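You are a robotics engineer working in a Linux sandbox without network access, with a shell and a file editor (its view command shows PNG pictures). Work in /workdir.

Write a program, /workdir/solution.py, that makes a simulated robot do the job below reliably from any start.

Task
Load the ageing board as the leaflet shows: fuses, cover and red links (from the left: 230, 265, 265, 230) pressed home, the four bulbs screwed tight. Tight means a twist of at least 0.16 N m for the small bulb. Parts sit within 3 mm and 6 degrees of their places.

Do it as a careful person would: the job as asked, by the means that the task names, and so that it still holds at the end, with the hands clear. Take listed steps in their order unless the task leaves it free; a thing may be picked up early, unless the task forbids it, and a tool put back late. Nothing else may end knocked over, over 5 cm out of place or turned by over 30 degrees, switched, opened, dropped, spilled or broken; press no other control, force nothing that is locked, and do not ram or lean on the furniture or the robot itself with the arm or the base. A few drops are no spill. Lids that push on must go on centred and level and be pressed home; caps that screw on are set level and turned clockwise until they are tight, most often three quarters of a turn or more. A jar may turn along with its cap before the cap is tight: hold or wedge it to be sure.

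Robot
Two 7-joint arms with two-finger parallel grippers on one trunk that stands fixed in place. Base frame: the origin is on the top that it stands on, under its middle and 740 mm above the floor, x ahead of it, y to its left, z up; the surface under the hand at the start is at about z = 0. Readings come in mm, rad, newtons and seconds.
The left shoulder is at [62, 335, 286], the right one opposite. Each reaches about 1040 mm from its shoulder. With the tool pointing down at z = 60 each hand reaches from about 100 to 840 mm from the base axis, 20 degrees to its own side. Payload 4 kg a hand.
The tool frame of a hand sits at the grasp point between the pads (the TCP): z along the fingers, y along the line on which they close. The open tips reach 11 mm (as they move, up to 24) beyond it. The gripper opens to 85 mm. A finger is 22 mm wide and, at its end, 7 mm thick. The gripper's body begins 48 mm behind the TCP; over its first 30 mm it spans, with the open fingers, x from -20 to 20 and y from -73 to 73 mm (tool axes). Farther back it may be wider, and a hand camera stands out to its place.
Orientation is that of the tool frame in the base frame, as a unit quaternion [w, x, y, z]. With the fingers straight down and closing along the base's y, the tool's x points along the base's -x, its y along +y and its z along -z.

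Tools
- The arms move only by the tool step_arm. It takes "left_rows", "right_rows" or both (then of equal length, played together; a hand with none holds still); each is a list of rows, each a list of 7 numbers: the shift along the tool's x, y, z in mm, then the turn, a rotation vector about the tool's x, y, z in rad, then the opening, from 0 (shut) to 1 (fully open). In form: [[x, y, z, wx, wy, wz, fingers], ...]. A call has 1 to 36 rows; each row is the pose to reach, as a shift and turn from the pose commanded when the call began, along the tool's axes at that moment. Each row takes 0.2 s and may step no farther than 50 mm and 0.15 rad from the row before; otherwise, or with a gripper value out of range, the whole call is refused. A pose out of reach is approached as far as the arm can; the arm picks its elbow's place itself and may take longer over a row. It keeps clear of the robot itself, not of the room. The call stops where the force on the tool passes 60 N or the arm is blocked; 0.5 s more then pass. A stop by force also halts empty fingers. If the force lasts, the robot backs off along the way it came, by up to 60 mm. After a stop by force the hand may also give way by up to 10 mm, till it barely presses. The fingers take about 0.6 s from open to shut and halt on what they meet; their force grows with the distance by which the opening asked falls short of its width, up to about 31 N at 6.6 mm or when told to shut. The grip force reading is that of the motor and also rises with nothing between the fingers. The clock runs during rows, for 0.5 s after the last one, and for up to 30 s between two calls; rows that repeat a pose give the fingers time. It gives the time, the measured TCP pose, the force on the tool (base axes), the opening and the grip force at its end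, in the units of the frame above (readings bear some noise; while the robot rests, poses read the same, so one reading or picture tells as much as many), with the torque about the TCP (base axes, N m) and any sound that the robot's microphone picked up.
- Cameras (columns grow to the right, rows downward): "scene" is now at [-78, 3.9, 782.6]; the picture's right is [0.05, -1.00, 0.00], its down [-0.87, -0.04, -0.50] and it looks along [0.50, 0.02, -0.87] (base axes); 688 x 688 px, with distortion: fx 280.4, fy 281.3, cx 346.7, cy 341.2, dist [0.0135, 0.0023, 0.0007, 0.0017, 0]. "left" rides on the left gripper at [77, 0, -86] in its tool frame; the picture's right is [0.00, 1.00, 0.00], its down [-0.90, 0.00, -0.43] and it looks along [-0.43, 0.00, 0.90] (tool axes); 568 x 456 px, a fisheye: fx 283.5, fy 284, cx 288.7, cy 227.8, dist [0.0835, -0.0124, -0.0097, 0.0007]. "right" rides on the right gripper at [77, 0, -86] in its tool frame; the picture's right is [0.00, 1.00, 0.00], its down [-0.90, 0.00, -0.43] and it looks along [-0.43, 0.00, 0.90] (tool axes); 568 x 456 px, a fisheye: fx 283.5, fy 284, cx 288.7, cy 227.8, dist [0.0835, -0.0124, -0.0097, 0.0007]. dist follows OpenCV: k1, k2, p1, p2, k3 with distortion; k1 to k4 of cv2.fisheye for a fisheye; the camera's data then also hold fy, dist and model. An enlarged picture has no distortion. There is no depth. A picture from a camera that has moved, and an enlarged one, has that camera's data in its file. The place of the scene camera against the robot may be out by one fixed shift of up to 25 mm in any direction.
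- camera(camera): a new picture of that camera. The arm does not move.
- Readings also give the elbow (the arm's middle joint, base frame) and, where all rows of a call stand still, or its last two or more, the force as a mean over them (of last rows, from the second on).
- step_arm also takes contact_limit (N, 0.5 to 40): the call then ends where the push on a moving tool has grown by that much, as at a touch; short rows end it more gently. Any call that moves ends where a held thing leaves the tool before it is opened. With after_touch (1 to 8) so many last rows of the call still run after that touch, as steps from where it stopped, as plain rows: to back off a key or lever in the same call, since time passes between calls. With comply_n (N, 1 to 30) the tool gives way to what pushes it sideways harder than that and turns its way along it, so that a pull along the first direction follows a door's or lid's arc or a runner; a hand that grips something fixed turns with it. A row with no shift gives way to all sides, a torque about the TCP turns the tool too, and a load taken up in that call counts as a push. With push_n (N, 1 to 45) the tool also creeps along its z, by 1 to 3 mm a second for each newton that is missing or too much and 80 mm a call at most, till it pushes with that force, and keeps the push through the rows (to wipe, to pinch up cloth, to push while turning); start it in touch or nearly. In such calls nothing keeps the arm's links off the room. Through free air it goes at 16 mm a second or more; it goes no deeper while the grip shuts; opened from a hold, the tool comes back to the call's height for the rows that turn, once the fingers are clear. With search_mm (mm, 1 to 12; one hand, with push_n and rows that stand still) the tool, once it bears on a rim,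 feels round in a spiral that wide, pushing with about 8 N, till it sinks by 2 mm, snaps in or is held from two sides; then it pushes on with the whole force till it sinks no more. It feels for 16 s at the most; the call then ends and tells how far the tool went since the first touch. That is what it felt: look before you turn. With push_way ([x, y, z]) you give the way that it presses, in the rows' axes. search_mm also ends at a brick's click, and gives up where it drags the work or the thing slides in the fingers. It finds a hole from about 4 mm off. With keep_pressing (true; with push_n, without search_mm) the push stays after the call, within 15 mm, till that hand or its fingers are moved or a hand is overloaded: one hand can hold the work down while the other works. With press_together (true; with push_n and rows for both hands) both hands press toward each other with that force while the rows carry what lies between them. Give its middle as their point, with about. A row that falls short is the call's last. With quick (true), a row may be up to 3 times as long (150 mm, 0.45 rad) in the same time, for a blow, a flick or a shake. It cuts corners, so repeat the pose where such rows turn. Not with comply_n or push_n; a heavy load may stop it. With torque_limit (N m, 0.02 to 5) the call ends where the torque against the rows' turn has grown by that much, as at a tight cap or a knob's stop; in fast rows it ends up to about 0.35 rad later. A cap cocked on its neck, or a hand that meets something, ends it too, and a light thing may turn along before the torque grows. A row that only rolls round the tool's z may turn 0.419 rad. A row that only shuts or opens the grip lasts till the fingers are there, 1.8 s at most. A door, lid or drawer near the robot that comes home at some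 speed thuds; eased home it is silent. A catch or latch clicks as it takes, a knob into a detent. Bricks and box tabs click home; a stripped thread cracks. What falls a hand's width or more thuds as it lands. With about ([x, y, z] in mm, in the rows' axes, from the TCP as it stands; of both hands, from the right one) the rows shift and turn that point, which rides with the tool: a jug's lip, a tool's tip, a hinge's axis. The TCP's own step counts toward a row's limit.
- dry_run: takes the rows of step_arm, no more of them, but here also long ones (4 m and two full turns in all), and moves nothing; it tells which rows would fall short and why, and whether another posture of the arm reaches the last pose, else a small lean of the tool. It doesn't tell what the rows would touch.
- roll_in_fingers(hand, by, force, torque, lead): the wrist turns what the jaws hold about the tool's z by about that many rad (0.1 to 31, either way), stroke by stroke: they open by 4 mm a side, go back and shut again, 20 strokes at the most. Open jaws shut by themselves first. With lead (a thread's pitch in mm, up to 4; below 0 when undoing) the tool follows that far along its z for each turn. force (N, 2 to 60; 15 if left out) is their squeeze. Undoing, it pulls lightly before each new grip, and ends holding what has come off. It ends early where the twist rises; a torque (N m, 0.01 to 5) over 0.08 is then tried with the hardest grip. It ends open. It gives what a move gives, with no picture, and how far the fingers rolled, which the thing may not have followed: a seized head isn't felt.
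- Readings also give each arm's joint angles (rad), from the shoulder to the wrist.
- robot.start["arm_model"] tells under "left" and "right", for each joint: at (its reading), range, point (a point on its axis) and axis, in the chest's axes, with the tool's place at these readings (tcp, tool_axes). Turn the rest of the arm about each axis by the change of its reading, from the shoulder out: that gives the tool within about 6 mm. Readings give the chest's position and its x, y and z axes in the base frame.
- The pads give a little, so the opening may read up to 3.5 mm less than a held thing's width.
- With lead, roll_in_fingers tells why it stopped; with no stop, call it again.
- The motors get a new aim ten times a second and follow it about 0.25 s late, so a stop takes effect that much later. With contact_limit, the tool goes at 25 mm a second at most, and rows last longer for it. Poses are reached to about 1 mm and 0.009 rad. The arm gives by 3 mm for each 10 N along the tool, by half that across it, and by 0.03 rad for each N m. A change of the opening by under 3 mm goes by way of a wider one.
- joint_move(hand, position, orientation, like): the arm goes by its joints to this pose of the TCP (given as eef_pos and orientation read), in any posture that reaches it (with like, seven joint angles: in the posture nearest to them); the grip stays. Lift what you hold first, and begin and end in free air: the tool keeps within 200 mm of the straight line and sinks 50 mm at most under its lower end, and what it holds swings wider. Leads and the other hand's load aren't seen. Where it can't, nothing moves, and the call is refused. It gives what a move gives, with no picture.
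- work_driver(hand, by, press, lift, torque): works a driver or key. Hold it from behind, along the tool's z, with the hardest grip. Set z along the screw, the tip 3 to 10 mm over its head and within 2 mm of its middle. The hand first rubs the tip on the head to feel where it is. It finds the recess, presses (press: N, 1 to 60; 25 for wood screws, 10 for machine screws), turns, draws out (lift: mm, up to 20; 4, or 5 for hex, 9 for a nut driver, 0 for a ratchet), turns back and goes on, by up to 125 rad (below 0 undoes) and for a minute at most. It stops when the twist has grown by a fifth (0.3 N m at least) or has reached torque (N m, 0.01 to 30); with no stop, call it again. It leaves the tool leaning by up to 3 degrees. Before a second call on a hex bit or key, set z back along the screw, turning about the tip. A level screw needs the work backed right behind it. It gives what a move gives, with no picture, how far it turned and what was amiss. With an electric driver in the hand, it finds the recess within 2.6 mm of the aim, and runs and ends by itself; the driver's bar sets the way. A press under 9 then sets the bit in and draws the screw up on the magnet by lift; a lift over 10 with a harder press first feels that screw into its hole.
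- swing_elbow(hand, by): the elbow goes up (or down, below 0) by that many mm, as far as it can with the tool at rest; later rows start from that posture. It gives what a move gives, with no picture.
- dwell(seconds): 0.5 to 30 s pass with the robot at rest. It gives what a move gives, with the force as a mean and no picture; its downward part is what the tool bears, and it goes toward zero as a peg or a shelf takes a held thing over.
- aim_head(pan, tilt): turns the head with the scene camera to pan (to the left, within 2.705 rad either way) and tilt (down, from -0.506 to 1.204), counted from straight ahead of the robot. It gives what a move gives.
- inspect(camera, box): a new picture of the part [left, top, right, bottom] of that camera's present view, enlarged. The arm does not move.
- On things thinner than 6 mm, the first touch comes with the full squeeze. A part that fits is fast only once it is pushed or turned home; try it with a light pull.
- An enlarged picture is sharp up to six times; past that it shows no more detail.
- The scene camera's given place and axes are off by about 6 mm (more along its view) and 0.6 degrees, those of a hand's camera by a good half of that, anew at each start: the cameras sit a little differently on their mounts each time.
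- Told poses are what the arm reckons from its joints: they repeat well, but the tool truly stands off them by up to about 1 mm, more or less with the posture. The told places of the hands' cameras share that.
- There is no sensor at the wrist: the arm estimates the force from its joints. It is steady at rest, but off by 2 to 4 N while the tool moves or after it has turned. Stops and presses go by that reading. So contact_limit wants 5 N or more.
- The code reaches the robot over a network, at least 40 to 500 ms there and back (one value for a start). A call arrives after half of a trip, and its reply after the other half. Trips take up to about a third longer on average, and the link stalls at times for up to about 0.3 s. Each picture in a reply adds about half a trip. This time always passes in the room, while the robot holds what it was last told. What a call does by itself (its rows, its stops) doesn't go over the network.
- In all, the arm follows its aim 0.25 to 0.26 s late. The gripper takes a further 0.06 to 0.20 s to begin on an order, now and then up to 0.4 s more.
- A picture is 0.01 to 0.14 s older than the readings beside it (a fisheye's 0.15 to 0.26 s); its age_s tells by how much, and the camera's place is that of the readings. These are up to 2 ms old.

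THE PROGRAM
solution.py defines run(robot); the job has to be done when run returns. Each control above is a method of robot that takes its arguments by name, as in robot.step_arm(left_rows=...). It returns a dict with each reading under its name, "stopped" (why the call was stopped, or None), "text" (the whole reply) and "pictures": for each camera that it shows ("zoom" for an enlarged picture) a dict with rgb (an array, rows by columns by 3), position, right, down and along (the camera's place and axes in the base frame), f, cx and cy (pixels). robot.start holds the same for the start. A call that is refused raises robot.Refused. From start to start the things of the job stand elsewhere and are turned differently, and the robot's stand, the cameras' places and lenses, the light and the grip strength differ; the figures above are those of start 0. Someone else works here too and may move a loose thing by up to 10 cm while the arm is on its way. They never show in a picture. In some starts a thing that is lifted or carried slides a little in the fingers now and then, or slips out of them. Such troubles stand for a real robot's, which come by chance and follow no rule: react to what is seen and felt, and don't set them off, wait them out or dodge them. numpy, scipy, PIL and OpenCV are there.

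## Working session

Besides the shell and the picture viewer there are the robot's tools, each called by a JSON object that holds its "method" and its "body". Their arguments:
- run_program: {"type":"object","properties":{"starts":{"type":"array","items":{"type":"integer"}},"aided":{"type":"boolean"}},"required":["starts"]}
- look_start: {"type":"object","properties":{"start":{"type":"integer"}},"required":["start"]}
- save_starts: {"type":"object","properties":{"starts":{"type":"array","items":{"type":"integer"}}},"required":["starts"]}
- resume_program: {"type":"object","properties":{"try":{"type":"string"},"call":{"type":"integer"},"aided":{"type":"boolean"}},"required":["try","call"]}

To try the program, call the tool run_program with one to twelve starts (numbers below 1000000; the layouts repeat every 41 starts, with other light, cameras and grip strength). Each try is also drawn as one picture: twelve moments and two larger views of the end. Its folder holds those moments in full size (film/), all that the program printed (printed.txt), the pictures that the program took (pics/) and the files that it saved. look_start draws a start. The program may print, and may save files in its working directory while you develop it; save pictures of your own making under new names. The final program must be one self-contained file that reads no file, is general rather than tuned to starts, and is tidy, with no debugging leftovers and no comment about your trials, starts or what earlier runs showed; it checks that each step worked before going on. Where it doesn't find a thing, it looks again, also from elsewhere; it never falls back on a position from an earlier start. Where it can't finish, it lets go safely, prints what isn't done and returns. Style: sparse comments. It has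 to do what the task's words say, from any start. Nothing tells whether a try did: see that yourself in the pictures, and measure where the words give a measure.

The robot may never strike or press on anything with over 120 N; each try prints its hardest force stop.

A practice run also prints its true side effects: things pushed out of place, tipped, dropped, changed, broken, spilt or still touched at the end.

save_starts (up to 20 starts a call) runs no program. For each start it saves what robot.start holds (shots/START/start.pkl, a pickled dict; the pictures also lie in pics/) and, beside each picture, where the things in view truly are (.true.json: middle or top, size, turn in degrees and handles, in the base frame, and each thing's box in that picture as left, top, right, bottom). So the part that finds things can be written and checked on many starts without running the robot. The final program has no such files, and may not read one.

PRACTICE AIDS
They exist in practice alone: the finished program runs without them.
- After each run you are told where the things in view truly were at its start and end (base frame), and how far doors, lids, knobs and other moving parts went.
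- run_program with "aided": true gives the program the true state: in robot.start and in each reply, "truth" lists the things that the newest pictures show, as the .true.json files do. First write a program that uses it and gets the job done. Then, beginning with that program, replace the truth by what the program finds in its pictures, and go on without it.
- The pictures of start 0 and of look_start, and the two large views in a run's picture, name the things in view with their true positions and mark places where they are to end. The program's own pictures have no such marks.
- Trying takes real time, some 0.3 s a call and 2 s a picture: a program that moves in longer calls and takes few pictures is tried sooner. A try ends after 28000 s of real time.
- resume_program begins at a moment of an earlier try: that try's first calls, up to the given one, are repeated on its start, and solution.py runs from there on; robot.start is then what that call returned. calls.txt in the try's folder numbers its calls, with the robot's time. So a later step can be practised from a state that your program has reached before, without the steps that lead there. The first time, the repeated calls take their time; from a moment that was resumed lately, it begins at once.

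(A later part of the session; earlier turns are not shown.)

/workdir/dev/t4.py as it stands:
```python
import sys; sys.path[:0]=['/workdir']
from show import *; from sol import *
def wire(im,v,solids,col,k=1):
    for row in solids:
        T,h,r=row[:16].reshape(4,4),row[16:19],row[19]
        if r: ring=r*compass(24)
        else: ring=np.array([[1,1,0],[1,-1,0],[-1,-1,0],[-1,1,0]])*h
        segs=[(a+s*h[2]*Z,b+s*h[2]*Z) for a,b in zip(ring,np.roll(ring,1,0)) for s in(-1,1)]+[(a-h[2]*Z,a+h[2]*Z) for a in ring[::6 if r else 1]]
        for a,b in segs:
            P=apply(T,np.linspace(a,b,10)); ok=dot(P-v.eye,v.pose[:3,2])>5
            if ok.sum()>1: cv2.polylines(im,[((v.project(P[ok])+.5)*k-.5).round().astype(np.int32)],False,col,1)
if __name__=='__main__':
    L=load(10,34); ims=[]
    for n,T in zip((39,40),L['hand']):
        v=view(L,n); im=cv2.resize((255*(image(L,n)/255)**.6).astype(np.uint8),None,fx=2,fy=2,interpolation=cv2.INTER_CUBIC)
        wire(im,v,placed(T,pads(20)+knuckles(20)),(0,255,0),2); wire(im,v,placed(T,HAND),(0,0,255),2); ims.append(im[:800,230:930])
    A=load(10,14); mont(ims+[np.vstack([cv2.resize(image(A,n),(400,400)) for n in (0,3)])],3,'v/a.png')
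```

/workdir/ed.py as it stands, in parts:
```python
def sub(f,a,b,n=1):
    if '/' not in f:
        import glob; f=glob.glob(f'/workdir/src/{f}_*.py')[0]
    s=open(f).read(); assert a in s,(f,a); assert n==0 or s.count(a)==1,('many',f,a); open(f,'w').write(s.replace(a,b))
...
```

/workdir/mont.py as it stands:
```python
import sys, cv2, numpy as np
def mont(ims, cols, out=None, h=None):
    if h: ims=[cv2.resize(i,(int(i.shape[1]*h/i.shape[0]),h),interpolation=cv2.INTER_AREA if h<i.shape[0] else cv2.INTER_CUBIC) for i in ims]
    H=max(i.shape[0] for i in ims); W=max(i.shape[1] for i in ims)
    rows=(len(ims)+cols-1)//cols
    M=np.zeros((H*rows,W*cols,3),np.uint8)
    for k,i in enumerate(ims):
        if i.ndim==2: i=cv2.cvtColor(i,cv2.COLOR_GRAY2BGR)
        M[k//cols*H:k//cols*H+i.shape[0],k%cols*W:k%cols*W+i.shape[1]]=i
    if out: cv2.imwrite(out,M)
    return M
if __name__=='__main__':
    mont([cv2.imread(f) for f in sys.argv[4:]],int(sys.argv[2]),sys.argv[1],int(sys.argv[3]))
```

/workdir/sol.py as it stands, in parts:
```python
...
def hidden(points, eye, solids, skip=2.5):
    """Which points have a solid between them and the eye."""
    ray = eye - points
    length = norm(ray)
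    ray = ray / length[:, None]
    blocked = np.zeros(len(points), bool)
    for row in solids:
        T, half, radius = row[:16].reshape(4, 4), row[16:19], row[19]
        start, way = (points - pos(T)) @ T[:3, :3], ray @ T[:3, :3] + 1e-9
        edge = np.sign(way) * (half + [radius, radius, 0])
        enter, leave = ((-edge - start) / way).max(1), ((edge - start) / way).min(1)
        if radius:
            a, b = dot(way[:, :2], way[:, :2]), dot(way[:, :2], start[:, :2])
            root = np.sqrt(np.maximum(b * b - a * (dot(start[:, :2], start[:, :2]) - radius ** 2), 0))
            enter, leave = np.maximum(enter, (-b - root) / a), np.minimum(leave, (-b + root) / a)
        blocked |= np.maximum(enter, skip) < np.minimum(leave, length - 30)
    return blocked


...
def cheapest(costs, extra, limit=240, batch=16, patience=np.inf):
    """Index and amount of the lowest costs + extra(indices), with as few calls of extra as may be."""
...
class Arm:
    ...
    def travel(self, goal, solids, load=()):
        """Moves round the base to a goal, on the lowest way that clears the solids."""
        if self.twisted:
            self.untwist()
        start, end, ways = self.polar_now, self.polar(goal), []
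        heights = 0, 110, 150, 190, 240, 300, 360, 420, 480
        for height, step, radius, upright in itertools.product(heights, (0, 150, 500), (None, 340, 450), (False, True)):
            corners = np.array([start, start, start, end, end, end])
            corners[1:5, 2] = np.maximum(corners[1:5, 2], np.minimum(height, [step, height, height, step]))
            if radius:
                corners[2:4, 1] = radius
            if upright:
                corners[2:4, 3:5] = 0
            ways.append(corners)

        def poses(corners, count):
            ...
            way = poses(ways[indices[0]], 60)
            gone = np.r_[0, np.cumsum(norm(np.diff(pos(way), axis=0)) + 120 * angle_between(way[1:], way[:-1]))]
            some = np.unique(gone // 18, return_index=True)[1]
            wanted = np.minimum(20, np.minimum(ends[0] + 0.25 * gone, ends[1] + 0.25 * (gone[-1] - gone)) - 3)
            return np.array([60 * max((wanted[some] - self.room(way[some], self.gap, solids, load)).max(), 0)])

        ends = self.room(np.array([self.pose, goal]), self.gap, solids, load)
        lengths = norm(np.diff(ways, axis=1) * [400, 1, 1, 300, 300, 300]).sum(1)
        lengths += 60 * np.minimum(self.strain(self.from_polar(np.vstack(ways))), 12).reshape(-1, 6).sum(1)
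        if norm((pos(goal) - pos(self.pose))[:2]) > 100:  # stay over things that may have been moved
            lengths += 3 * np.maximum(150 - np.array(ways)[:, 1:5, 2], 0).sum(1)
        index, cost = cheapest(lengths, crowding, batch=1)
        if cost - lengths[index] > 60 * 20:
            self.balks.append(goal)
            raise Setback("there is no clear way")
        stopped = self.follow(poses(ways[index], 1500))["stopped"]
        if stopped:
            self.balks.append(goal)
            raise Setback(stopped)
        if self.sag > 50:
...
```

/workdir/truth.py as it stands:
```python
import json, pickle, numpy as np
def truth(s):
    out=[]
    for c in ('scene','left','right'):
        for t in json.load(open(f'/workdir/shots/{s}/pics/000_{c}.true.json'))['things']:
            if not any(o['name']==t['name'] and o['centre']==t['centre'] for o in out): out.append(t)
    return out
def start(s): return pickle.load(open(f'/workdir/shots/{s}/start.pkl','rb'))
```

```bash
cd /workdir; cat src/c_view.py src/d_fit.py; cat build.py ed.py; cat dev/t17.py
```

```text
# ---------------------------------------------------------------- pictures

def told_pose(picture):
    u, _, v = np.linalg.svd(np.array([picture["right"], picture["down"], picture["along"]]).T)
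    return frame(u @ v, picture["position"])


class View:
    """A picture with the pose of its camera and the solids of the robot that may hide things."""

    def __init__(self, picture, pose, screens, blue=1, tool=None):
        self.picture, self.pose, self.screens, self.blue, self.tool = picture, pose, screens, blue, tool
        self.focal = np.array([picture["f"], picture.get("fy", picture["f"])])
        self.middle = np.array([picture["cx"], picture["cy"]])
        self.size = np.array(picture["rgb"].shape[1::-1])
        self.rgb = cv2.GaussianBlur(picture["rgb"] * np.float32([1, 1, blue]), (0, 0), 0.8)
        self.tints = {}

    @property
    def eye(self):
        return pos(self.pose)

    def project(self, points):
        q = (points - self.eye) @ self.pose[:3, :3]
        xy = q[..., :2] / np.maximum(q[..., 2:], 1e-3)
        model, k = self.picture.get("model"), self.picture.get("dist")
        if model == "fisheye":
            r = np.maximum(norm(xy), 1e-9)
            t = np.minimum(np.arctan(r), 1.35)
            xy = xy * (t * np.polyval([k[3], k[2], k[1], k[0], 1], t * t) / r)[..., None]
        elif model:
            rr = dot(xy, xy)[..., None]
            skew = np.array([k[3], k[2]])
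            xy = xy * (np.polyval([k[4], k[1], k[0], 1], np.minimum(rr, 4)) + 2 * dot(xy, skew)[..., None]) + rr * skew
        return xy * self.focal + self.middle

    def ray(self, pixels):
        xy = ((np.reshape(pixels, (-1, 1, 2)) - self.middle) / self.focal).astype(float)
        model, k = self.picture.get("model"), np.array(self.picture.get("dist", 0), float)
        if model == "fisheye":
            xy = cv2.fisheye.undistortPoints(xy, np.eye(3), k)
        elif model:
            xy = cv2.undistortPoints(xy, np.eye(3), k)
        rays = unit(rotate(self.pose, np.c_[xy[:, 0], np.ones(len(xy))]))
        return rays.reshape(np.shape(pixels)[:-1] + (3,))

    def at_height(self, pixels, z):
        ray = self.ray(pixels)
        return self.eye + ray * ((z - self.eye[2]) / np.minimum(ray[..., 2], -1e-3))[..., None]

    def frames(self, points):
        uv = self.project(points)
        inside = ((uv > 2) & (uv < self.size - 3)).all(-1)
        return inside & (dot(unit(points - self.eye), self.pose[:3, 2]) > 0.53)

    def sees(self, points, solids):
        seen = self.frames(points)
        seen[seen] = ~hidden(points[seen], self.eye, [*solids, *self.screens])
        return seen

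    def grain(self, point):
        """Size of a pixel at a point, in mm."""
        across = unit(np.cross(point - self.eye, self.pose[:3, 1]))
        return 1 / max(norm(self.project(point + across) - self.project(point)), 1e-3)

    def tinted(self, test):
        if test not in self.tints:
            self.tints[test] = np.float32(test(self.rgb))
        return self.tints[test]

    def colours(self, points, layer=None):
        layer = self.rgb if layer is None else layer
        uv = np.clip(self.project(points), -9, 9999).astype(np.float32).reshape(-1, 2)
        padded = np.resize(uv, (len(uv) // 512 + 1, 512, 2))
        found = cv2.remap(layer, padded, None, cv2.INTER_LINEAR, borderMode=cv2.BORDER_REPLICATE)
        return found.reshape(-1, *layer.shape[2:])[:len(uv)].reshape(np.shape(points)[:-1] + layer.shape[2:])


def redness(c):
    other = np.maximum(c[..., 1], c[..., 2])
    return ramp((c[..., 0] - other) / (c[..., 0] + other + 10), 0.08, 0.22) * (1 - yellowness(c))


def yellowness(c):
    return ramp((c[..., 1] - c[..., 2]) / (c[..., 0] + 20), 0.15, 0.3) * (c[..., 0] > c[..., 1])


def paleness(c):
    return ramp(c.min(-1) / (c.max(-1) + 1), 0.66, 0.78) * ramp(c.min(-1), 35, 60)


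def warmth(c):
    return (c[..., 0] - c[..., 2]) / (c.mean(-1) + 10)


def creaminess(picture):
    soft = cv2.GaussianBlur(picture, (0, 0), 1.2)
    cream = ramp(abs(warmth(soft) - 0.095), 0.07, 0.045)
    return paleness(soft) * np.maximum(cream, ramp(soft[..., 0], 245, 252))


def white_balance(views, rig):
    """The gain of blue with which the board and the tray show their own greys."""
    greys = [([[-30, y, 32] for y in range(-150, 151, 10)], -0.06), ([[5, y, 6] for y in range(-335, -220, 8)], -0.01)]
    casts = []
    for view, (points, grey) in itertools.product(views, greys):
        points = apply(rig, points)
        colours = view.colours(points[view.sees(points, placed(rig, RIG))]) / [1, 1, view.blue]
        casts.extend(warmth(colours[colours.max(1) < 245]) - grey)
    return np.exp(1.07 * np.median([0, *casts]))


def rise(inner, outer, tone):
    return np.where(tone.any(-1) & (tone != RED).any(-1), dot(inner - outer, tone), norm(inner - outer))


def contrast(inner, outer, tone):
    """How clearly two colours make an edge of a tone, from 0 to 1."""
    clear = np.sqrt(ramp(rise(inner, outer, tone) / (inner.mean(-1) + outer.mean(-1) + 30), 0.02, 0.25))
    return np.where((tone == RED).all(-1), clear * ramp(redness(inner) - redness(outer), 0, 0.7), clear)


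def outline(edges, poses, eye):
    """The edge samples that show from an eye: pose index, point, tangent, outward normal and tone."""
    sight = unit(apply(inv(poses), eye)[:, None] - edges[:, 0])
    painted = 0.25 * ~edges[:, 5].any(1)
    index, sample = np.nonzero((dot(sight, edges[:, 4]) > painted) != (dot(sight, edges[:, 5]) > 0))
    point, along, out, tone, _, _, radius = edges[sample].transpose(1, 0, 2)
    normal = unit(np.cross(along, sight[index, sample]))
    normal *= np.sign(dot(normal, out))[:, None]
    turned = np.stack([point + radius * normal, along, normal], 1) @ poses[index, :3, :3].transpose(0, 2, 1)
    return index, turned[:, 0] + pos(poses)[index], turned[:, 1], turned[:, 2], tone


def likeness(edges, poses, views, width):
    """For each pose, how well the pictures show that outline, from 0 to 1."""
    total = np.zeros(len(poses))
    for view, first in itertools.product(views, range(0, len(poses), 1000)):
        some = poses[first:first + 1000]
        index, point, _, normal, tone = outline(edges, some, view.eye)
        normal *= max(width, 2 * view.grain(pos(some[0])))
        inner, outer = view.colours(point - normal), view.colours(point + normal)
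        kind = np.select([(tone == t).all(1) for t in (YELLOW, PALE)], [yellowness(inner), paleness(inner)], 1)
        score = kind * contrast(inner, outer, tone)
        total[first:first + 1000] += np.bincount(index, score, len(some)) / (np.bincount(index, None, len(some)) + 1e-9)
    return total / max(len(views), 1)


def match(edges, pose, view, reach, solids):
    """Finds edges near an outline. Gives model points, the planes through the camera on which they
    were seen, and a weight that is 0 where no edge was found."""
    _, point, along, normal, tone = outline(edges, pose[None], view.eye)
    seen = view.sees(point + normal, solids)
    if not seen.any():
        return np.zeros((0, 3)), np.zeros((0, 3)), np.zeros(0)
    point, along, normal, tone = point[seen], along[seen], normal[seen], tone[seen]
    grain = view.grain(point.mean(0))
    reach = max(reach, 2.5 * grain)
    offsets, step = np.linspace(-reach, reach, 25, retstep=True)
    spots, pixel = point[:, None] + offsets[:, None] * normal[:, None], max(step, 0.8 * grain) * normal[:, None]
    slope = rise(view.colours(spots - pixel), view.colours(spots + pixel), tone[:, None])
    inner, outer = view.colours(spots - 2 * pixel), view.colours(spots + 3 * pixel)
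    sharp = slope > 0.3 * rise(inner, outer, tone[:, None])
    peak = (slope[:, 1:-1] >= slope[:, :-2]) & (slope[:, 1:-1] > slope[:, 2:])
    merit = peak * (sharp * contrast(inner, outer, tone[:, None]))[:, 1:-1]
    k, rows = (merit * (1 - 0.5 * (offsets[1:-1] / reach) ** 2)).argmax(1), np.arange(len(point))
    a, b, c = (slope[rows, k + d] for d in range(3))
    offset = offsets[k + 1] + step * np.clip((a - c) / np.minimum(2 * (a - 2 * b + c), -1e-9), -0.5, 0.5)
    plane = unit(np.cross(along, point + offset[:, None] * normal - view.eye))
    return apply(inv(pose), point), plane @ view.pose[:3, :3], np.minimum(2 * merit[rows, k], 1)


def misfit(matches, poses):
    """How far matched points lie off their planes, for poses in each camera's frame."""
    return np.concatenate([dot(apply(pose, points), planes) for (points, planes, _), pose in zip(matches, poses)])


def adjust(errors, weight, noise, spread, start):
    """Robust least squares; spread is each unknown's expected size, 0 where it is fixed."""
    spread = np.array(spread, float)
    free = np.flatnonzero(spread)
    now, steps = errors(start), np.diag(spread)[free]
    slopes = np.stack([(errors(start + 1e-4 * s) - now) * 1e4 for s in steps], 1)
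    change = np.zeros(len(free))
    for slack in (8, 5, 3, 2, 1.5, 1, 1):
        w = weight / noise ** 2 / (1 + ((now + slopes @ change) / (slack * noise)) ** 2) ** 1.5
        change = np.linalg.solve(slopes.T * w @ slopes + np.eye(len(free)), -slopes.T @ (w * now) - start[free] / spread[free])
    return start + change @ steps


def fit(edges, guess, views, reaches, spread, solids, axes=None):
    """Moves a pose till its outline lies on the pictures' edges, free along and about the given axes as far
    as spread says; of several cameras each may be a little off. Gives the pose and, per view, the share
    of the outline that agrees."""
    def moved(v):
        return pivot @ twist(v[:6]) @ inv(pivot) @ guess

    def as_seen(v):
        return shift((rays @ v[6:].reshape(-1, 3, 1))[..., 0]) @ moved(v)

    def errors(v):
        return misfit(matches, inv(np.array([view.pose for view in views])) @ as_seen(v))

    pivot = frame(np.eye(3) if axes is None else axes[:3, :3], pos(guess))
    rays = np.array([swing(Z, unit(view.eye - pos(guess)))[:3, :3] for view in views])
    spread = np.r_[spread, np.tile([0.7, 0.7, 3], len(views)) * (len(views) > 1)]
    change = np.zeros(len(spread))
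    for reach in reaches:
        matches = [match(edges, pose, view, reach, solids) for view, pose in zip(views, as_seen(change))]
        grains = [view.grain(apply(guess, m[0].mean(0))) if len(m[0]) else 1 for view, m in zip(views, matches)]
        counts = [len(m[0]) for m in matches]
        noise, weight = np.repeat(0.15 + 0.5 * np.array(grains), counts), np.concatenate([m[2] for m in matches])
        change = adjust(errors, weight, noise, spread, change)
    agree = (abs(errors(change)) < 2 * noise) * (weight > 0)
    return moved(change), np.array([a.mean() if len(a) > 7 else np.nan for a in np.split(agree, np.cumsum(counts)[:-1])])


def rig_guesses(view, screens, step=6, cells=145):
    """Poses at which a plan of the rig correlates with the picture, the likeliest first."""
    around, ticks = view.at_height(view.middle, 0), step * np.arange(-cells, cells + 1)
    ground = around + np.stack(np.meshgrid(ticks, ticks, 38, indexing="ij"), -1).reshape(-1, 3)
    colours = view.colours(ground)
    red, green, _ = colours.T
    mat = 0.5 * ramp((green - red) / (green + red + 10), 0.1, 0.2)
    plan = np.float32([ramp(red, 0, np.percentile(red, 90)), mat, yellowness(colours)]).T
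    plan[~view.sees(ground, screens)] = 0.4, 0.15, 0
    plan = cv2.GaussianBlur(plan.reshape(len(ticks), -1, 3), (0, 0), 1)
    points = np.mgrid[-130:141:step, -385:221:step, 38:39][..., 0].transpose(1, 2, 0)
    rims, bores = ([post(SOCKET_X, y, radius, 0, 61) for y in CHANNELS] for radius in (21, 13))
    layers = [([TRAY], 5, 0.7), ([BOARD], 1, 0.5), ([BOARD], 29, 0.6), ([STRIP, BAR], 34, 0.2), ([BAR], 45, 0.2),
              (rims, 38, 1), (rims, 60, 1), (bores, 60, 0.4)]
    guesses = []
    for yaw in range(-180, 180, 4):
        pose, pattern = shift(around) @ turn(Z, yaw * DEG), np.full((*points.shape[:2], 3), (0.25, 0.5, 0), np.float32)
        eye = apply(inv(pose), view.eye)
        for solids, z, shade in layers:
            pattern[distance(points + (z - 38) * eye / eye[2], solids, 1) < 0] = shade, 0, solids is bores
        turned = cv2.warpAffine(plan, cv2.getRotationMatrix2D((cells, cells), -yaw, 1), plan.shape[:2])
        scores = cv2.matchTemplate(turned, cv2.GaussianBlur(pattern, (0, 0), 1), cv2.TM_CCOEFF_NORMED)
        for _ in range(5):
            _, score, _, (j, i) = cv2.minMaxLoc(scores)
            cv2.circle(scores, (j, i), 10, -1, -1)
            offset = [ticks[i], ticks[j], 38] - points[0, 0]
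            guesses.append((score + 0.1 * np.cos(yaw * DEG) - norm(offset) / 5000, pose @ shift(offset)))
    poses = [pose for _, pose in sorted(guesses, key=lambda guess: -guess[0])]
    return [pose for k, pose in enumerate(poses[:120]) if all(norm(pos(pose) - pos(other)) > 25 for other in poses[:k])]


def find_leaflet(view, rig, solids):
    x, y, yaw = np.mgrid[150:420:12, -400:400:16, -30:31:4].reshape(3, -1)
    poses = rig @ shift(np.c_[x, y, 0 * x]) @ turn(Z, yaw * DEG)
    guess = poses[likeness(LEAFLET_OUTLINE, poses, [view], 10).argmax()]
    return fit(LEAFLET_OUTLINE, guess, [view], (16, 10, 6), (20, 20, 0, 0, 0, 0.1), solids)


def level(T):
    return shift(pos(T) * [1, 1, 0]) @ turn(Z, np.arctan2(T[1, 0], T[0, 0]))


def sight_rig(view, guess, screens):
    """The rig's pose as one picture shows it, and the share of its outline that agrees."""
    pivot = level(frame(guess[:3, :3], view.at_height(view.size / 2, 40)))
    for span, step, lift, yaw in ((42, 6, 12, 0.03), (6, 2, 5, 0.015), (2, 1, 2, 0.006)):
        x, y, z, a = np.mgrid[-span:span + 1:step, -span:span + 1:step, -2:3, -1:2].reshape(4, -1)
        toward = unit(view.eye - pos(pivot))
        poses = shift(np.c_[x, y, 0 * x] + np.outer(z * lift, toward)) @ pivot @ turn(Z, a * yaw) @ inv(pivot) @ guess
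        guess = poses[likeness(RIG_OUTLINE[::3], poses, [view], 0.6 * step).argmax()]
    solids = [*screens, *placed(guess, RIG)]
    rig, agree = fit(RIG_OUTLINE, guess, [view], (4, 3, 2, 1.5), (10, 10, 10, 0.015, 0.015, 0.05), solids)
    return rig, np.nan_to_num(agree[0])


def align(arm, views, rigs):
    """The level pose of the rig and the camera's mounting error that explain all views."""
    matches = [match(RIG_OUTLINE, rig, view, 1.5, placed(rig, RIG)) for view, rig in zip(views, rigs)]
    weight, change = np.concatenate([m[2] for m in matches]), np.zeros(12)

    def errors(v):
        return misfit(matches, [inv(arm.camera(view.tool, v[6:])) @ level(rigs[0]) @ twist(v[:6]) for view in views])

    for noise in (3, 0.6, 0.3):
        change = adjust(errors, weight, noise, [20, 20, 0, 0, 0, 0.1, 4, 4, 4, 0.01, 0.01, 0.01], change)
    return level(rigs[0]) @ twist(change[:6]), change[6:]


import glob,sys
src=''.join(open(f).read() for f in sorted(glob.glob('/workdir/src/*.py'))).rstrip()+'\n'
open('/workdir/sol.py','w').write(src)
if len(sys.argv)>1:
    open('/workdir/solution.py','w').write(src+''.join('\n\n'+open(f'/workdir/dev/{a}.py').read() for a in sys.argv[1:] if a!='final'))
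def sub(f,a,b,n=1):
    if '/' not in f:
        import glob; f=glob.glob(f'/workdir/src/{f}_*.py')[0]
    s=open(f).read(); assert a in s,(f,a); assert n==0 or s.count(a)==1,('many',f,a); open(f,'w').write(s.replace(a,b))
def between(f,a,b,new):
    if '/' not in f:
        import glob; f=glob.glob(f'/workdir/src/{f}_*.py')[0]
    s=open(f).read(); i=s.index(a); j=s.index(b,i+1) if b else len(s); open(f,'w').write(s[:i]+new+s[j:])
from why import *
import pickle
run,s=sys.argv[1].split(':'); L=pickle.load(open(f'../runs/{int(run):03d}_start{s}/out.pkl','rb'))
class Q: start=start(int(s)%41)
b=Job(Robot(Q))
for name,n,goal,solids,load in [L['ways'][int(i)] for i in sys.argv[2:]]:
    for c in L['calls'][:n]: b.robot.readings.update(c['r'])
    a=b.arms[name=='right']; print(name,n,'from',a.polar_now.round(2),'to',a.polar(goal).round(2),a.room(np.array([a.pose,goal]),a.gap,solids,load))
    print(why(a,a.pose,a.gap,solids)[:90])
    def follow(P,**k): print('  would go; min room',a.room(P[::60],a.gap,solids,load).min().round(1),'top z',pos(P)[:,2].max().round(),'strain',a.strain(P[::60]).max().round(1)); raise Setback('ok')
    a.follow=follow
    for h in (0,370,480):
        s0,e=a.polar_now,a.polar(goal); C=np.array([s0,s0,e,e]); C[1:3,2]=np.maximum(C[1:3,2],h); P=a.from_polar(np.linspace(C[:-1],C[1:],25,axis=1).reshape(-1,6)); r=a.room(P,a.gap,solids,load); i=r.argmin(); print('  h',h,i,r[i].round(),why(a,P[i],a.gap,solids)[:90])
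    try: a.travel(goal,solids,load)
    except Setback as e: print(' ',e)
```

```bash
cd /workdir/dev; cat why.py; cat log.py | head -120; cat full.py; time python3 t17.py 16:16 0 3; time python3 t17.py 16:31 0 1
```

```text
from t7 import *
def why(arm,tool,width,solids):
    pts,kept=hand_skin(round(width)); P=apply(tool,pts); d=np.array([distance(P,[s],40)-kept for s in solids]); i,j=np.unravel_index(d.argmin(),d.shape)
    fore=np.linspace(*arm.posture(tool),8); f=np.array([distance(fore,[s],120)-65 for s in solids]); 
    way = np.array([above(tool, 32), tool, above(tool, 3), *(tool @ shift(-STANDOFF * k * Z) for k in (0.3, 0.6, 1))])
    return f"hand {d.min():.0f} pt {pts[j].round()} solid {i} at {pos(solids[i][:16].reshape(4,4)).round()} | fore {f.min():.0f} solid {f.min(1).argmin()} | strain {arm.strain(way).round(1)} dir {tool[:3,2].round(2)} x {tool[:3,0].round(2)}"
import pickle, time, traceback
np.set_printoptions(suppress=True, precision=2, linewidth=200)
LOG = dict(calls=[], views=[], notes=[], truth=[])
def note(*a):
    LOG['notes'].append(f"[{len(LOG['calls'])} v{len(LOG['views'])-1}] " + ' '.join(str(x) for x in a))
_call = Robot.call
def call(self, control, **k):
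    r = _call(self, control, **k)
    LOG['calls'].append(dict(name=control, args={a: (len(b), b[-1]) if 'rows' in a else b for a, b in k.items()},
        r={a: b for a, b in r.items() if a not in ('pictures', 'text')}, cpu=time.process_time(), wall=time.time()))
    if control == 'roll_in_fingers' or 'search_mm' in k: LOG['calls'][-1]['text'] = r['text']
    if control == 'swing_elbow': note('SWING', k)
    return r
Robot.call = call
def logged(f):
    def g(self, *a, **k):
        v = f(self, *a, **k); v.n = len(LOG['views'])
        LOG['views'].append(dict(picture={a: b for a, b in v.picture.items() if a != 'rgb'}, jpg=cv2.imencode('.jpg', v.picture['rgb'], [1, 97, cv2.IMWRITE_JPEG_SAMPLING_FACTOR, 0x111111])[1],
            pose=v.pose, screens=v.screens, tool=v.tool, blue=v.blue, call=len(LOG['calls']), cam=getattr(self, 'name', 'scene')))
        return v
    return g
Arm.look = logged(Arm.look); Bench.scene = logged(Bench.scene)
def spy(name, show):
    f = globals()[name]
    def g(*a, **k):
        r = f(*a, **k); note(name, show(r)); return r
    globals()[name] = g
def six(T): return np.r_[pos(T), turn_of(T) / DEG].round(1).tolist()
spy('sight_rig', lambda r: (six(r[0]), round(float(r[1]), 2)))
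spy('align', lambda r: (six(r[0]), (r[1] * [1, 1, 1, 1e3, 1e3, 1e3]).round(1).tolist())); spy('find_leaflet', lambda r: (six(r[0]), r[1]))
def guarded(main):
    def run(robot):
        t = time.time(); LOG['start'] = {a: b for a, b in robot.start.items() if a != 'pictures'}
        try: main(robot)
        except Exception: note('CRASH', traceback.format_exc()[-700:])
        note('wall', round(time.time() - t), 'cpu', round(time.process_time()))
        pickle.dump(LOG, open('out.pkl', 'wb')); open('notes.txt', 'w').write('\n'.join(LOG['notes']) + '\n')
    return run
def mspy(cls, name, show=None, pre=None):
    f = getattr(cls, name)
    def g(self, *a, **k):
        if pre: note(name + '>', pre(self, *a, **k))
        r = f(self, *a, **k)
        if show and 'pose' not in k: note(name, show(self, r, *a))
        return r
    setattr(cls, name, g)
def pstr(p): return f"{p.kind.name}{six(p.pose)} {p.agree:.2f}{'S' if p.sure else ''}"
def lean(T): return int(np.arccos(np.clip(-T[2, 2], -1, 1)) / DEG + .5)
mspy(Bench, 'record', lambda s, r, *a: '; '.join(pstr(p) for p in r))
mspy(Bench, 'examine', pre=lambda s, p: pstr(p))
mspy(Job, 'pick', lambda s, r, p, m: f"gap {m.arm.gap} {pstr(p)} hold {six(s.hold)}", lambda s, p, m: pstr(p))
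mspy(Job, 'sight_hold', lambda s, r, a: f"{six(s.hold)} gap {a.gap} mount {pos(a.mount).round(2)}")
mspy(Job, 'sight_board', lambda s, r, *a: six(inv(s.rig) @ r))
for n in ('centre', 'press_home', 'screw', 'confirm', 'recover', 'put_down', 'survey', 'release'):
    if hasattr(Job, n): mspy(Job, n, pre=lambda *a, **k: '')
mspy(Arm, 'lower', lambda s, r, *a: f"short {r:.1f} at {pos(s.pose)} F {s.reading('contact_force')}")
mspy(Arm, 'press', lambda s, r, *a: f"{a} at {pos(s.pose)} F {s.reading('contact_force')} {r.get('heard')} {r['stopped']}")
for n in ('plan_seating', 'plan_staging'): mspy(Job, n, lambda s, m, p, *a: m.cost < 999 and f"{m.arm.name} cost {m.cost:.1f} g{m.grip.cost:.1f} w{m.grip.width} open {m.opening} lean {lean(m.pick @ m.grip.aim)},{lean(m.place @ m.grip.tool)} to {pos(m.place).round()}")
_fit = fit
import sys
def fit(edges, guess, *a, **k):
    r = _fit(edges, guess, *a, **k); f = sys._getframe(1); who = f.f_code.co_name
    if who.startswith('<'): who = f.f_back.f_code.co_name
    if who in ('approach', 'sits', 'sight_hold', 'sight_board'): note('  fit', who, (pos(r[0]) - pos(guess)).round(1), round(angle_between(r[0], guess) / DEG, 1), r[1])
    return r
_print = print
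def print(*a):
    note('PRINT', *a); _print(*a)
    if sum('PRINT' in n for n in LOG['notes']) > MAXFAIL: raise RuntimeError('too many setbacks')
MAXFAIL, MAXWALL = 9, 2700
_call2 = Robot.call
def call2(self, *a, **k):
    if LOG['calls'] and LOG['calls'][-1]['wall'] - LOG['calls'][0]['wall'] > MAXWALL: raise RuntimeError('too long')
    return _call2(self, *a, **k)
Robot.call = call2
mspy(Arm, 'untwist', pre=lambda s: s.reading('joint angles'))
_travel = Arm.travel
def travel(self, goal, solids, load=()):
    try: _travel(self, goal, solids, load)
    except Setback as e:
        LOG.setdefault('ways', []).append((self.name, len(LOG['calls']), goal, solids, load)); note('TRAVEL', e, six(goal)); raise
Arm.travel = travel
run = guarded(run)
right 367 from [  1.24 695.42 144.5    0.7   -0.34  -0.85] to [ -2.1 450.  370.    0.    0.    0. ] [21.3 25. ]
hand 21 pt [-58.  18. -87.] solid 4 at [ 60. 330. 276.] | fore 55 solid 0 | strain [3.  2.
  h 0 40 -98.0 hand -98 pt [  8. -56.   1.] solid 82 at [ 593. -708.  230.] | fore 55 solid 0 | strain [0
  h 370 34 -76.0 hand -76 pt [ 97. -18. -68.] solid 80 at [815. 169. 750.] | fore 6 solid 80 | strain [inf 
  h 480 34 -76.0 hand -76 pt [ 97. -18. -68.] solid 80 at [815. 169. 750.] | fore 6 solid 80 | strain [inf 
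  there is no clear way
right 374 from [  1.2  643.16 170.1    0.48  -0.21   1.15] to [ -2.1 450.  370.    0.    0.    0. ] [-1.78 25.  ]
hand -2 pt [ 20. -72. -46.] solid 4 at [ 60. 330. 276.] | fore 55 solid 0 | strain [1.6 1.
  h 0 38 -88.0 hand -88 pt [ 20.  72. -46.] solid 82 at [ 593. -708.  230.] | fore 55 solid 0 | strain [0
  h 370 38 -49.0 hand -49 pt [-11.  50.  11.] solid 82 at [ 593. -708.  230.] | fore 55 solid 0 | strain [1
  h 480 34 -19.0 hand -19 pt [ 97.  18. -68.] solid 80 at [815. 169. 750.] | fore 39 solid 80 | strain [inf
  there is no clear way
right 27 from [  1.19 663.26 181.5    0.48  -0.2    1.55] to [ -2.1 450.  370.    0.    0.   -0. ] [10.99 25.  ]
hand 11 pt [ 97. -18. -68.] solid 4 at [ 60. 330. 276.] | fore 55 solid 0 | strain [2.4 2.
  h 0 36 -26.0 hand -26 pt [ 20.  72. -62.] solid 83 at [ 678. -775.  265.] | fore 55 solid 0 | strain [0
  h 370 35 -23.0 hand -23 pt [  0.  64. -23.] solid 83 at [ 678. -775.  265.] | fore 49 solid 80 | strain [
  h 480 33 -18.0 hand -18 pt [ 20.  72. -46.] solid 80 at [815. -24. 750.] | fore 23 solid 80 | strain [inf
  there is no clear way
right 28 from [  1.19 660.48 308.5    0.23  -0.1    1.55] to [ -2.1 450.  370.    0.    0.   -0. ] [25. 25.]
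hand 35 pt [-20. -72. -95.] solid 0 at [ 0.  0. 50.] | fore 55 solid 0 | strain [inf inf i
  h 0 34 -22.0 hand -22 pt [-20.  72. -46.] solid 83 at [ 678. -775.  265.] | fore 33 solid 80 | strain [
  h 370 35 -11.0 hand -11 pt [ 20.  72. -46.] solid 83 at [ 678. -775.  265.] | fore 51 solid 80 | strain [
  h 480 34 -4.0 hand -4 pt [  78.   48. -145.] solid 80 at [815. -24. 750.] | fore 33 solid 80 | strain [i
  would go; min room 25.0 top z 420.0 strain inf
  ok
real	0m3.080s
user	0m2.887s
sys	0m0.164s

real	0m1.661s
user	0m1.560s
sys	0m0.096s
```

```bash
cd /workdir; cat > e_tmp.py <<'EOF'
from ed import *
sub('f','''        for height, step, radius, upright in itertools.product(heights, (0, 150, 500), (None, 340, 450), (False, True)):
''','''        for height, step, radius, upright, swerve in itertools.product(heights, (0, 150, 500), (0, 340, 450), (False, True), (0, 0.7)):
''')
sub('f','''            if radius:
                corners[2:4, 1] = radius
''','''            corners[2:4, 0] += np.clip((end[0] - start[0]) / 2, -swerve, swerve) * np.array([1, -1])
            if radius:
                corners[2:4, 1] = radius
''')
sub('f','''np.vstack(ways))), 12)''','''np.vstack(ways))), 25)''')
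sub('f','''cheapest(lengths, crowding, batch=1)''','''cheapest(lengths, crowding, len(ways), 1)''')
EOF
python3 e_tmp.py; python3 build.py; cd dev; time python3 t17.py 16:16 0 3; time python3 t17.py 16:31 0 1; cat t7.py | head -60
```

```text
right 367 from [  1.24 695.42 144.5    0.7   -0.34  -0.85] to [ -2.1 450.  370.    0.    0.    0. ] [21.3 25. ]
hand 21 pt [-58.  18. -87.] solid 4 at [ 60. 330. 276.] | fore 55 solid 0 | strain [3.  2.
  h 0 40 -98.0 hand -98 pt [  8. -56.   1.] solid 82 at [ 593. -708.  230.] | fore 55 solid 0 | strain [0
  h 370 34 -76.0 hand -76 pt [ 97. -18. -68.] solid 80 at [815. 169. 750.] | fore 6 solid 80 | strain [inf 
  h 480 34 -76.0 hand -76 pt [ 97. -18. -68.] solid 80 at [815. 169. 750.] | fore 6 solid 80 | strain [inf 
  would go; min room 20.7 top z 370.0 strain 2.9
  ok
right 374 from [  1.2  643.16 170.1    0.48  -0.21   1.15] to [ -2.1 450.  370.    0.    0.    0. ] [-1.78 25.  ]
hand -2 pt [ 20. -72. -46.] solid 4 at [ 60. 330. 276.] | fore 55 solid 0 | strain [1.6 1.
  h 0 38 -88.0 hand -88 pt [ 20.  72. -46.] solid 82 at [ 593. -708.  230.] | fore 55 solid 0 | strain [0
  h 370 38 -49.0 hand -49 pt [-11.  50.  11.] solid 82 at [ 593. -708.  230.] | fore 55 solid 0 | strain [1
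  h 480 34 -19.0 hand -19 pt [ 97.  18. -68.] solid 80 at [815. 169. 750.] | fore 39 solid 80 | strain [inf
  would go; min room -1.8 top z 420.0 strain 1.4
  ok
right 27 from [  1.19 663.26 181.5    0.48  -0.2    1.55] to [ -2.1 450.  370.    0.    0.   -0. ] [10.99 25.  ]
hand 11 pt [ 97. -18. -68.] solid 4 at [ 60. 330. 276.] | fore 55 solid 0 | strain [2.4 2.
  h 0 36 -26.0 hand -26 pt [ 20.  72. -62.] solid 83 at [ 678. -775.  265.] | fore 55 solid 0 | strain [0
  h 370 35 -23.0 hand -23 pt [  0.  64. -23.] solid 83 at [ 678. -775.  265.] | fore 49 solid 80 | strain [
  h 480 33 -18.0 hand -18 pt [ 20.  72. -46.] solid 80 at [815. -24. 750.] | fore 23 solid 80 | strain [inf
  would go; min room 11.0 top z 370.0 strain 2.2
  ok
right 28 from [  1.19 660.48 308.5    0.23  -0.1    1.55] to [ -2.1 450.  370.    0.    0.   -0. ] [25. 25.]
hand 35 pt [-20. -72. -95.] solid 0 at [ 0.  0. 50.] | fore 55 solid 0 | strain [inf inf i
  h 0 34 -22.0 hand -22 pt [-20.  72. -46.] solid 83 at [ 678. -775.  265.] | fore 33 solid 80 | strain [
  h 370 35 -11.0 hand -11 pt [ 20.  72. -46.] solid 83 at [ 678. -775.  265.] | fore 51 solid 80 | strain [
  h 480 34 -4.0 hand -4 pt [  78.   48. -145.] solid 80 at [815. -24. 750.] | fore 33 solid 80 | strain [i
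  would go; min room 25.0 top z 370.0 strain inf
  ok
from t5 import *
import sol,json
from truth import truth
def rig_of(s):
    S=start(s)
    class Q: start=S
    b=Bench(Robot(Q)); p=S['pictures']['scene']; v=View(p,told_pose(p),[]); hs=[View(S['pictures'][c],told_pose(S['pictures'][c]),[]) for c in('left','right')]
    P=shift([[x,y,0] for x in(245,295) for y in range(-180,621,50)])
    return pos(P[likeness(RIG_OUTLINE,P,[v]+hs,9).argmax()]).tolist()
def world(s,b):
    b.rig=shift(RIGS[s]); b.leaflet=b.rig@shift([280,0,0])
    for t in truth(s):
        k=kind_of(t['name']); T=shift(t['centre'])@turn(Z,(t.get('yaw',0)+90)*DEG)
        if 'leaflet' in t['name']: b.leaflet=level(T)
        if not k: continue
        if k is Link and t['tilt']>20: T=T@turn(Y,np.pi/2)
        if k is Bulb and t['tilt']>5:
            c=[shift(t['centre'])@turn(Z,a*DEG)@turn(X,t['tilt']*DEG) for a in (range(0,360,5) if abs(t['tilt']-90)>3 else [s*70])]
            T=max(c,key=lambda T:distance(skin(placed(T@shift(18.5*Z),k.solids),6),b.fixtures()[8:]).min().clip(None,0)-.1*abs(distance(skin(placed(T@shift(18.5*Z),k.solids[:2]),6),b.fixtures()[8:]).min()))
        b.loose.append(Part(k,T@shift(-MID[k]*Z),1,True))
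def step(b,p):
    k=p.kind; m=b.plan_seating(p)
    if m.cost>5 and k.holders: m=b.plan_seating(p,k.holders)
    if m.cost>7:
        m2=b.plan_staging(p)
        if m2.cost+2<m.cost: return m2,'S'
    return m,'N' if m.cost>999 else 'H' if k is Link and pos(m.place)[2]<40 else 'D'
def one(s):
    class Q: start=start(s)
    b=Job(Robot(Q)); world(s,b); out=f'{s} {RIGS[s][:2]}: '; tm=0
    for k in KINDS:
        for p in sorted([p for p in b.loose if p.kind is k],key=lambda p:p.pose[2,2]>.8):
            o=f'{k.name[0]}{pos(p.pose)[:2].astype(int).tolist()}'; d='N'
            for n in range(4 if os.environ.get('K',k.name[0])==k.name[0] else 0):
                t0=time.time(); m,d=step(b,p); tm=max(tm,time.time()-t0)
                if d=='N': o+=' NONE'; break
                lean=[int(np.arccos(-T[2,2].clip(-1,1))/DEG+.5) for T in(m.pick@m.grip.aim,m.place@m.grip.tool)]
                o+=f" {d}{m.arm.name[0]}{m.grip.width:.0f}:{lean[0]}/{lean[1]}={m.cost:.0f}"; p.pose=m.place
                if d=='D': break
            if '=' in o and (n or m.cost>7) or 'NONE' in o: out+=o+'; '
            b.loose.remove(p); p.pose=above(m.place,-k.brought) if d=='D' else b.rig@shift(b.vacant(k)[0]); b.seated.append(p)
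    sc=[round(min(a.strain(b.rig@shift(x)@Bulb.twins@Bulb.grips[0].tool).min() for a in b.arms)) for x in Bulb.seats]
    return out+f' t{tm:.0f} '+(str(sc) if max(sc)>1 else '')
if not os.path.exists('rigs.json'): json.dump([rig_of(s) for s in range(41)],open('rigs.json','w'))
RIGS=np.array(json.load(open('rigs.json'))).astype(int).tolist()
if __name__=='__main__':
    import multiprocessing as mp
    for r in mp.Pool(2).imap(one,list(map(int,sys.argv[1:])) or range(41)): print(r,flush=True)
real	0m1.870s
user	0m1.649s
sys	0m0.220s

real	0m0.679s
user	0m0.619s
sys	0m0.060s
```

```bash
cd /workdir; cat ev.sh n.sh; grep -n PRINT runs/016_start*/notes.txt | cut -c1-170; cat dev/t5.py
```

```text
#!/bin/bash
# ev.sh RUN START PATTERN BEFORE AFTER [exclude] [nth]
n=$(grep "PRINT.*$3" runs/$(printf %03d $1)_start$2/notes.txt | sed -n "${7:-1}p" | sed 's/^\[\([0-9]*\).*/\1/'); echo "== $2 $3 at $n"; ./n.sh $1 $2 $((n-$4)) $((n+$5)) ${W:-150} "${6:-confirm}"
#!/bin/bash
# n.sh RUN START FROM TO [width] [exclude-regex]
awk -v a=$3 -v b=$4 '{n=substr($1,2)+0; if(n>=a&&n<=b&&$1~/^\[/)print}' runs/$(printf %03d $1)_start$2/notes.txt | grep -Ev "sight_rig|align|leaflet|\] sight_board|release>|recover>${6:+|$6}" | sed 's/-0\.0\b/0/g; s/\b0\.0\b/0/g; s/\.0\b//g; s/, / /g; s/  */ /g' | cut -c1-${5:-130}
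runs/016_start14/notes.txt:334:[419 v91] PRINT the board is loaded
runs/016_start16/notes.txt:27:[42 v19] PRINT fuse: the grip is not right
runs/016_start16/notes.txt:247:[310 v80] PRINT bulb: it is not where it was
runs/016_start16/notes.txt:288:[367 v92] PRINT bulb: there is no clear way
runs/016_start16/notes.txt:295:[372 v94] PRINT bulb: there is no clear way
runs/016_start16/notes.txt:300:[373 v94] PRINT bulb: there is no clear way
runs/016_start16/notes.txt:304:[374 v94] PRINT bulb: there is no clear way
runs/016_start16/notes.txt:308:[375 v94] PRINT bulb: there is no clear way
runs/016_start16/notes.txt:312:[376 v94] PRINT bulb: there is no clear way
runs/016_start16/notes.txt:316:[377 v94] PRINT bulb: there is no clear way
runs/016_start16/notes.txt:383:[458 v111] PRINT the board is loaded
runs/016_start16/notes.txt:392:    if sum('PRINT' in n for n in LOG['notes']) > MAXFAIL: raise RuntimeError('too many setbacks')
runs/016_start19/notes.txt:337:[407 v92] PRINT the board is loaded
runs/016_start24/notes.txt:348:[434 v100] PRINT the board is loaded
runs/016_start26/notes.txt:303:[406 v92] PRINT bulb: it is not where it was
runs/016_start26/notes.txt:369:[488 v108] PRINT the board is loaded
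runs/016_start28/notes.txt:330:[433 v88] PRINT the board is loaded
runs/016_start29/notes.txt:23:[33 v15] PRINT fuse: the grip is not right
runs/016_start29/notes.txt:67:[91 v29] PRINT fuse: it is not where it was
runs/016_start29/notes.txt:358:[451 v103] PRINT the board is loaded
runs/016_start3/notes.txt:79:[106 v27] PRINT fuse: it is not where it was
runs/016_start3/notes.txt:168:[209 v52] PRINT link: no hand can get at it
runs/016_start3/notes.txt:358:[441 v98] PRINT the board is loaded
runs/016_start31/notes.txt:20:[27 v14] PRINT could not look at [146. -91.   9.]: there is no clear way
runs/016_start31/notes.txt:22:[28 v14] PRINT could not look at [381. 392.   9.]: the arm fell short
runs/016_start31/notes.txt:341:[426 v99] PRINT the board is loaded
runs/016_start34/notes.txt:240:[305 v67] PRINT bulb: the fingers met something
runs/016_start34/notes.txt:311:[397 v86] PRINT bulb: it is not where it was
runs/016_start34/notes.txt:336:[431 v92] PRINT the board is loaded
runs/016_start7/notes.txt:352:[443 v105] PRINT the board is loaded
runs/016_start9/notes.txt:46:[57 v20] PRINT fuse: the grip is not right
runs/016_start9/notes.txt:318:[388 v93] PRINT the board is loaded
import os; os.environ['OMP_NUM_THREADS']=os.environ['OPENBLAS_NUM_THREADS']='1'
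import sys,time; sys.path[:0]=['/workdir','/workdir/dev']
from show import *; from sol import *; from truth import start
from t4 import wire
cv2.setNumThreads(1)
class R: start=start(2)
def kind_of(n): return Cover if 'cover' in n else Fuse if 'fuse' in n else Link if 'link' in n else Bulb if 'bulb' in n else None
MID={Fuse:0,Cover:-13,Link:-7,Bulb:-18.5}
def mid(p): return apply(p.pose,MID[p.kind]*Z)
def draw(L,v,parts,label):
    im=image(L,v.n,label)
    for p in parts:
        for u in v.project(outline(p.kind.outline,p.pose[None],v.eye)[1]): cv2.circle(im,tuple(u.round().astype(int).tolist()),2,(255,0,255),-1)
        if p.kind is Link: wire(im,v,p.solids[1:],(255,255,0))
    return im
def one(a):
    L=load(*a.split(':')); b=Bench(Robot(R)); b.rig,b.leaflet=L['rig'],L['leaflet']; out=[]; ims=[]; st=[]
    T=[t for t in L['start']['truth'] if kind_of(t['name'])]; found=set()
    for cam in ('scene','left','right'):
        ns=[n for n,d in enumerate(L['views']) if d['cam']==cam]; g=white_balance([view(L,n) for n in (ns[-3:] if cam=='scene' else ns[:3])],b.rig)
        for n in ns: L['views'][n]['blue']=g
    for e in L['sets']:
        if (len(e)>2)!=(MODE=='close'): continue
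        if len(e)>2 and ONLY and ONLY not in e[0]: continue
        for vs in ([[view(L,n) for n in e[1]]] if len(e)>2 else [[view(L,n)] for n in e[1]]):
            t0=time.time(); bad=False
            for v in vs: v.pose=shift(Z*(int(a.split(':')[0])<12))@v.pose
            b.loose=[]; P=b.record(vs,np.array(e[2]['centre']) if len(e)>2 else None); dt=time.time()-t0; hit=False
            for p in P:
                t=min((t for t in T if kind_of(t['name']) is p.kind),key=lambda t:norm(mid(p)-t['centre'])); d=mid(p)-t['centre']
                if norm(d)>(4 if len(e)>2 else 25): out.append(f"{a} v{vs[0].n} FALSE {p.kind.name} {p.agree:.2f} {d.round()} at {apply(inv(b.rig),pos(p.pose)).round()}"); bad=True
                elif len(e)==2: found.add(T.index(t)); st.append((p.kind.name,*d,p.agree,dt))
                elif t==e[2]: hit=True; st.append((p.kind.name,*d,p.agree,dt))
            if len(e)>2 and not hit: out.append(f"{a} v{vs[0].n} MISS {e[0]} {e[2]['centre']}"); bad=True
            if bad: ims+=[draw(L,v,P,f'{a} {v.n}') for v in vs]
    if MODE!='close': out+=[f"{a} MISS {t['name']} {t['centre']}" for i,t in enumerate(T) if i not in found]
    return out,ims,st
if __name__=='__main__':
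    import multiprocessing as mp
    MODE,_,ONLY=sys.argv[1].partition(':'); rs=mp.Pool(2).map(one,sys.argv[2:],1)
    print('\n'.join(sum((r[0] for r in rs),[])[:40])); ims=sum((r[1] for r in rs),[]); st=sum((r[2] for r in rs),[])
    for k in sorted({s[0] for s in st}):
        A=np.array([s[1:] for s in st if s[0]==k]); print(k,len(A),'mean',A.mean(0),'sd',A[:,:3].std(0),'agree',np.sort(A[:,3])[:5])
    if ims: mont(ims[:18],6,'v/a.png',330)
```

```bash
cd /workdir; ./n.sh 16 16 25 62 260; sed -n 380,400p runs/016_start16/notes.txt | cut -c1-200; cat show.py
```

```text
[28 v15] record link[109.7 123.2 26 0 0 57.4] 1.00; link[307.6 -209 6.5 -15.3 89 15.3] 0.94; link[122.6 -23.1 26 0 0 168.5] 1.00; cover[240.1 596.7 37 0 0 84.3] 1.00; bulb[-61.6 391.9 22.4 -54.9 -77.3 -54.9] 0.72; bulb[-57.6 340.8 27.2 53.4 -78.1 53.4] 0.67; b
[28 v15] examine> fuse[331.4 -100.8 6 0 0 -22.3] 1.00
[33 v17] record link[303.9 -166.8 18.5 93.9 -19.6 141.4] 1.00S; fuse[325.8 -97.6 17.7 -2.3 -24.6 167.7] 0.80S; fuse[413.5 -16.5 5.1 0 0 -112.9] 0.80S
[35 v18] record link[304.1 -166.8 18.6 94 -20.1 141.9] 1.00S; fuse[326.2 -98.9 17.6 0 0 -4.1] 0.77S; fuse[413.7 -16.7 5.2 0 0 -112.8] 0.73S
[35 v18] plan_seating left cost 0.6 g0.2 w38 open 54 lean 0,0 to [295. 130. 57.]
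[35 v18] pick> fuse[326.2 -98.9 17.6 0 0 -4.1] 0.77
[38 v19] fit approach [ 0.1 -0.1 0. ] 4.6 [0.83]
[40 v19] lower short 0.6 at [326. -98.6 38.1] F [-0.5 0.8 0.9]
[42 v19] PRINT fuse: the grip is not right
[43 v19] plan_seating left cost 0.5 g0.5 w10.3 open 26.3 lean 0,0 to [295. 130. 57.]
[43 v19] pick> fuse[413.7 -16.7 5.2 0 0 -112.8] 0.73
[46 v20] fit approach [ 0. -0. 0.] 0.3 [0.93]
[48 v20] lower short 0.9 at [414.2 -16.9 24.3] F [-0.7 -0.3 -0.6]
[52 v20] pick gap 9.9 fuse[413.7 -16.7 5.2 0 0 -112.5] 0.73 hold [0 0 19.4 -127.3 -127.3 0]
[54 v21] fit sight_hold [0.1 0. 0. ] 0 [0.88]
[54 v21] fit sight_hold [ 0.3 -0.4 0. ] 2.3 [0.88]
[54 v21] sight_hold [0 0 19.4 -127.3 -127.3 0] gap 9.9 mount [ 77.4 -0.13 -86.9 ]
[54 v21] fit sight_board [-0.2 0.4 -0.4] 0.1 [0.86]
[57 v21] lower short 3.2 at [295.1 130.1 75.2] F [0.5 0.1 6.3]
[62 v21] centre> 
[456 v111]   fit sight_board [-1.  -0.2 -0.1] 0.2 [0.98]
[456 v111] sight_board [-1.0, -0.2, -0.1, -0.0, 0.0, -0.2]
[456 v111]   fit sits [0.2 0.4 0.1] 0.9 [0.96]
[458 v111] PRINT the board is loaded
[458 v111] CRASH Traceback (most recent call last):
  File "solution.py", line 1846, in run
    try: main(robot)
         ~~~~^^^^^^^
  File "solution.py", line 1810, in run
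    print("not done: " + ", ".join(left) if left else "the board is loaded")
    ~~~~~^^^^^^^^^^^^^^^^^^^^^^^^^^^^^^^^^^^^^^^^^^^^^^^^^^^^^^^^^^^^^^^^^^^
  File "solution.py", line 1883, in print
    if sum('PRINT' in n for n in LOG['notes']) > MAXFAIL: raise RuntimeError('too many setbacks')
                                                          ^^^^^^^^^^^^^^^^^^^^^^^^^^^^^^^^^^^^^^^
RuntimeError: too many setbacks

[458 v111] wall 1718 cpu 282
import sys,pickle,glob,cv2,numpy as np
from mont import mont
np.set_printoptions(suppress=True,precision=2,linewidth=220)
def load(run,start='*'): return pickle.load(open(sorted(glob.glob(f'/workdir/runs/{int(run):03d}_start{start}'))[0]+'/out.pkl','rb'))
def view(L,n):
    import sol
    d=L['views'][n]; v=sol.View(dict(d['picture'],rgb=cv2.imdecode(d['jpg'],1)),d['pose'],d['screens'],d.get('blue',1),d['tool']); v.n=n; return v
def image(L,n,label=None):
    im=cv2.imdecode(L['views'][n]['jpg'],1)[:,:,::-1].copy(); cv2.putText(im,label or str(n),(5,24),0,.8,(0,255,255),2); return im
def calls(L,a=0,b=9999):
    for i,c in list(enumerate(L['calls'],1))[max(a-1,0):b]:
        r=c['r']; k=c['args']
        if 'time_s' not in r: print(i,c['name'],k); continue
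        h='left' if 'left_rows' in k or k.get('hand')=='left' else 'right'
        ex={a:b for a,b in r.items() if not a.startswith(('left_','right_','chest','head ','left joints','right joints')) and a not in('truth','time_s') and b}
        print(i,h[0],r['time_s'],k.get(h+'_rows',[c['name']])[0],{a:b for a,b in k.items() if 'rows' not in a and a not in('hand','push_way')} or '',r[h+'_eef_pos'],'q',np.round(r[h+'_joint angles'],1).tolist(),'ez',round(r[h+'_elbow'][2]),'F',np.round(r[h+'_contact_force']).astype(int).tolist(),'g',r[h+'_finger_gap'],str(ex or '')[:230])
if __name__=='__main__':
    L=load(*sys.argv[1].split(':'))
    if sys.argv[2]=='c': calls(L,*map(int,sys.argv[3:]))
    else: mont([image(L,int(n)) for n in sys.argv[4:]],int(sys.argv[2]),'/workdir/v/a.png',int(sys.argv[3]))
```

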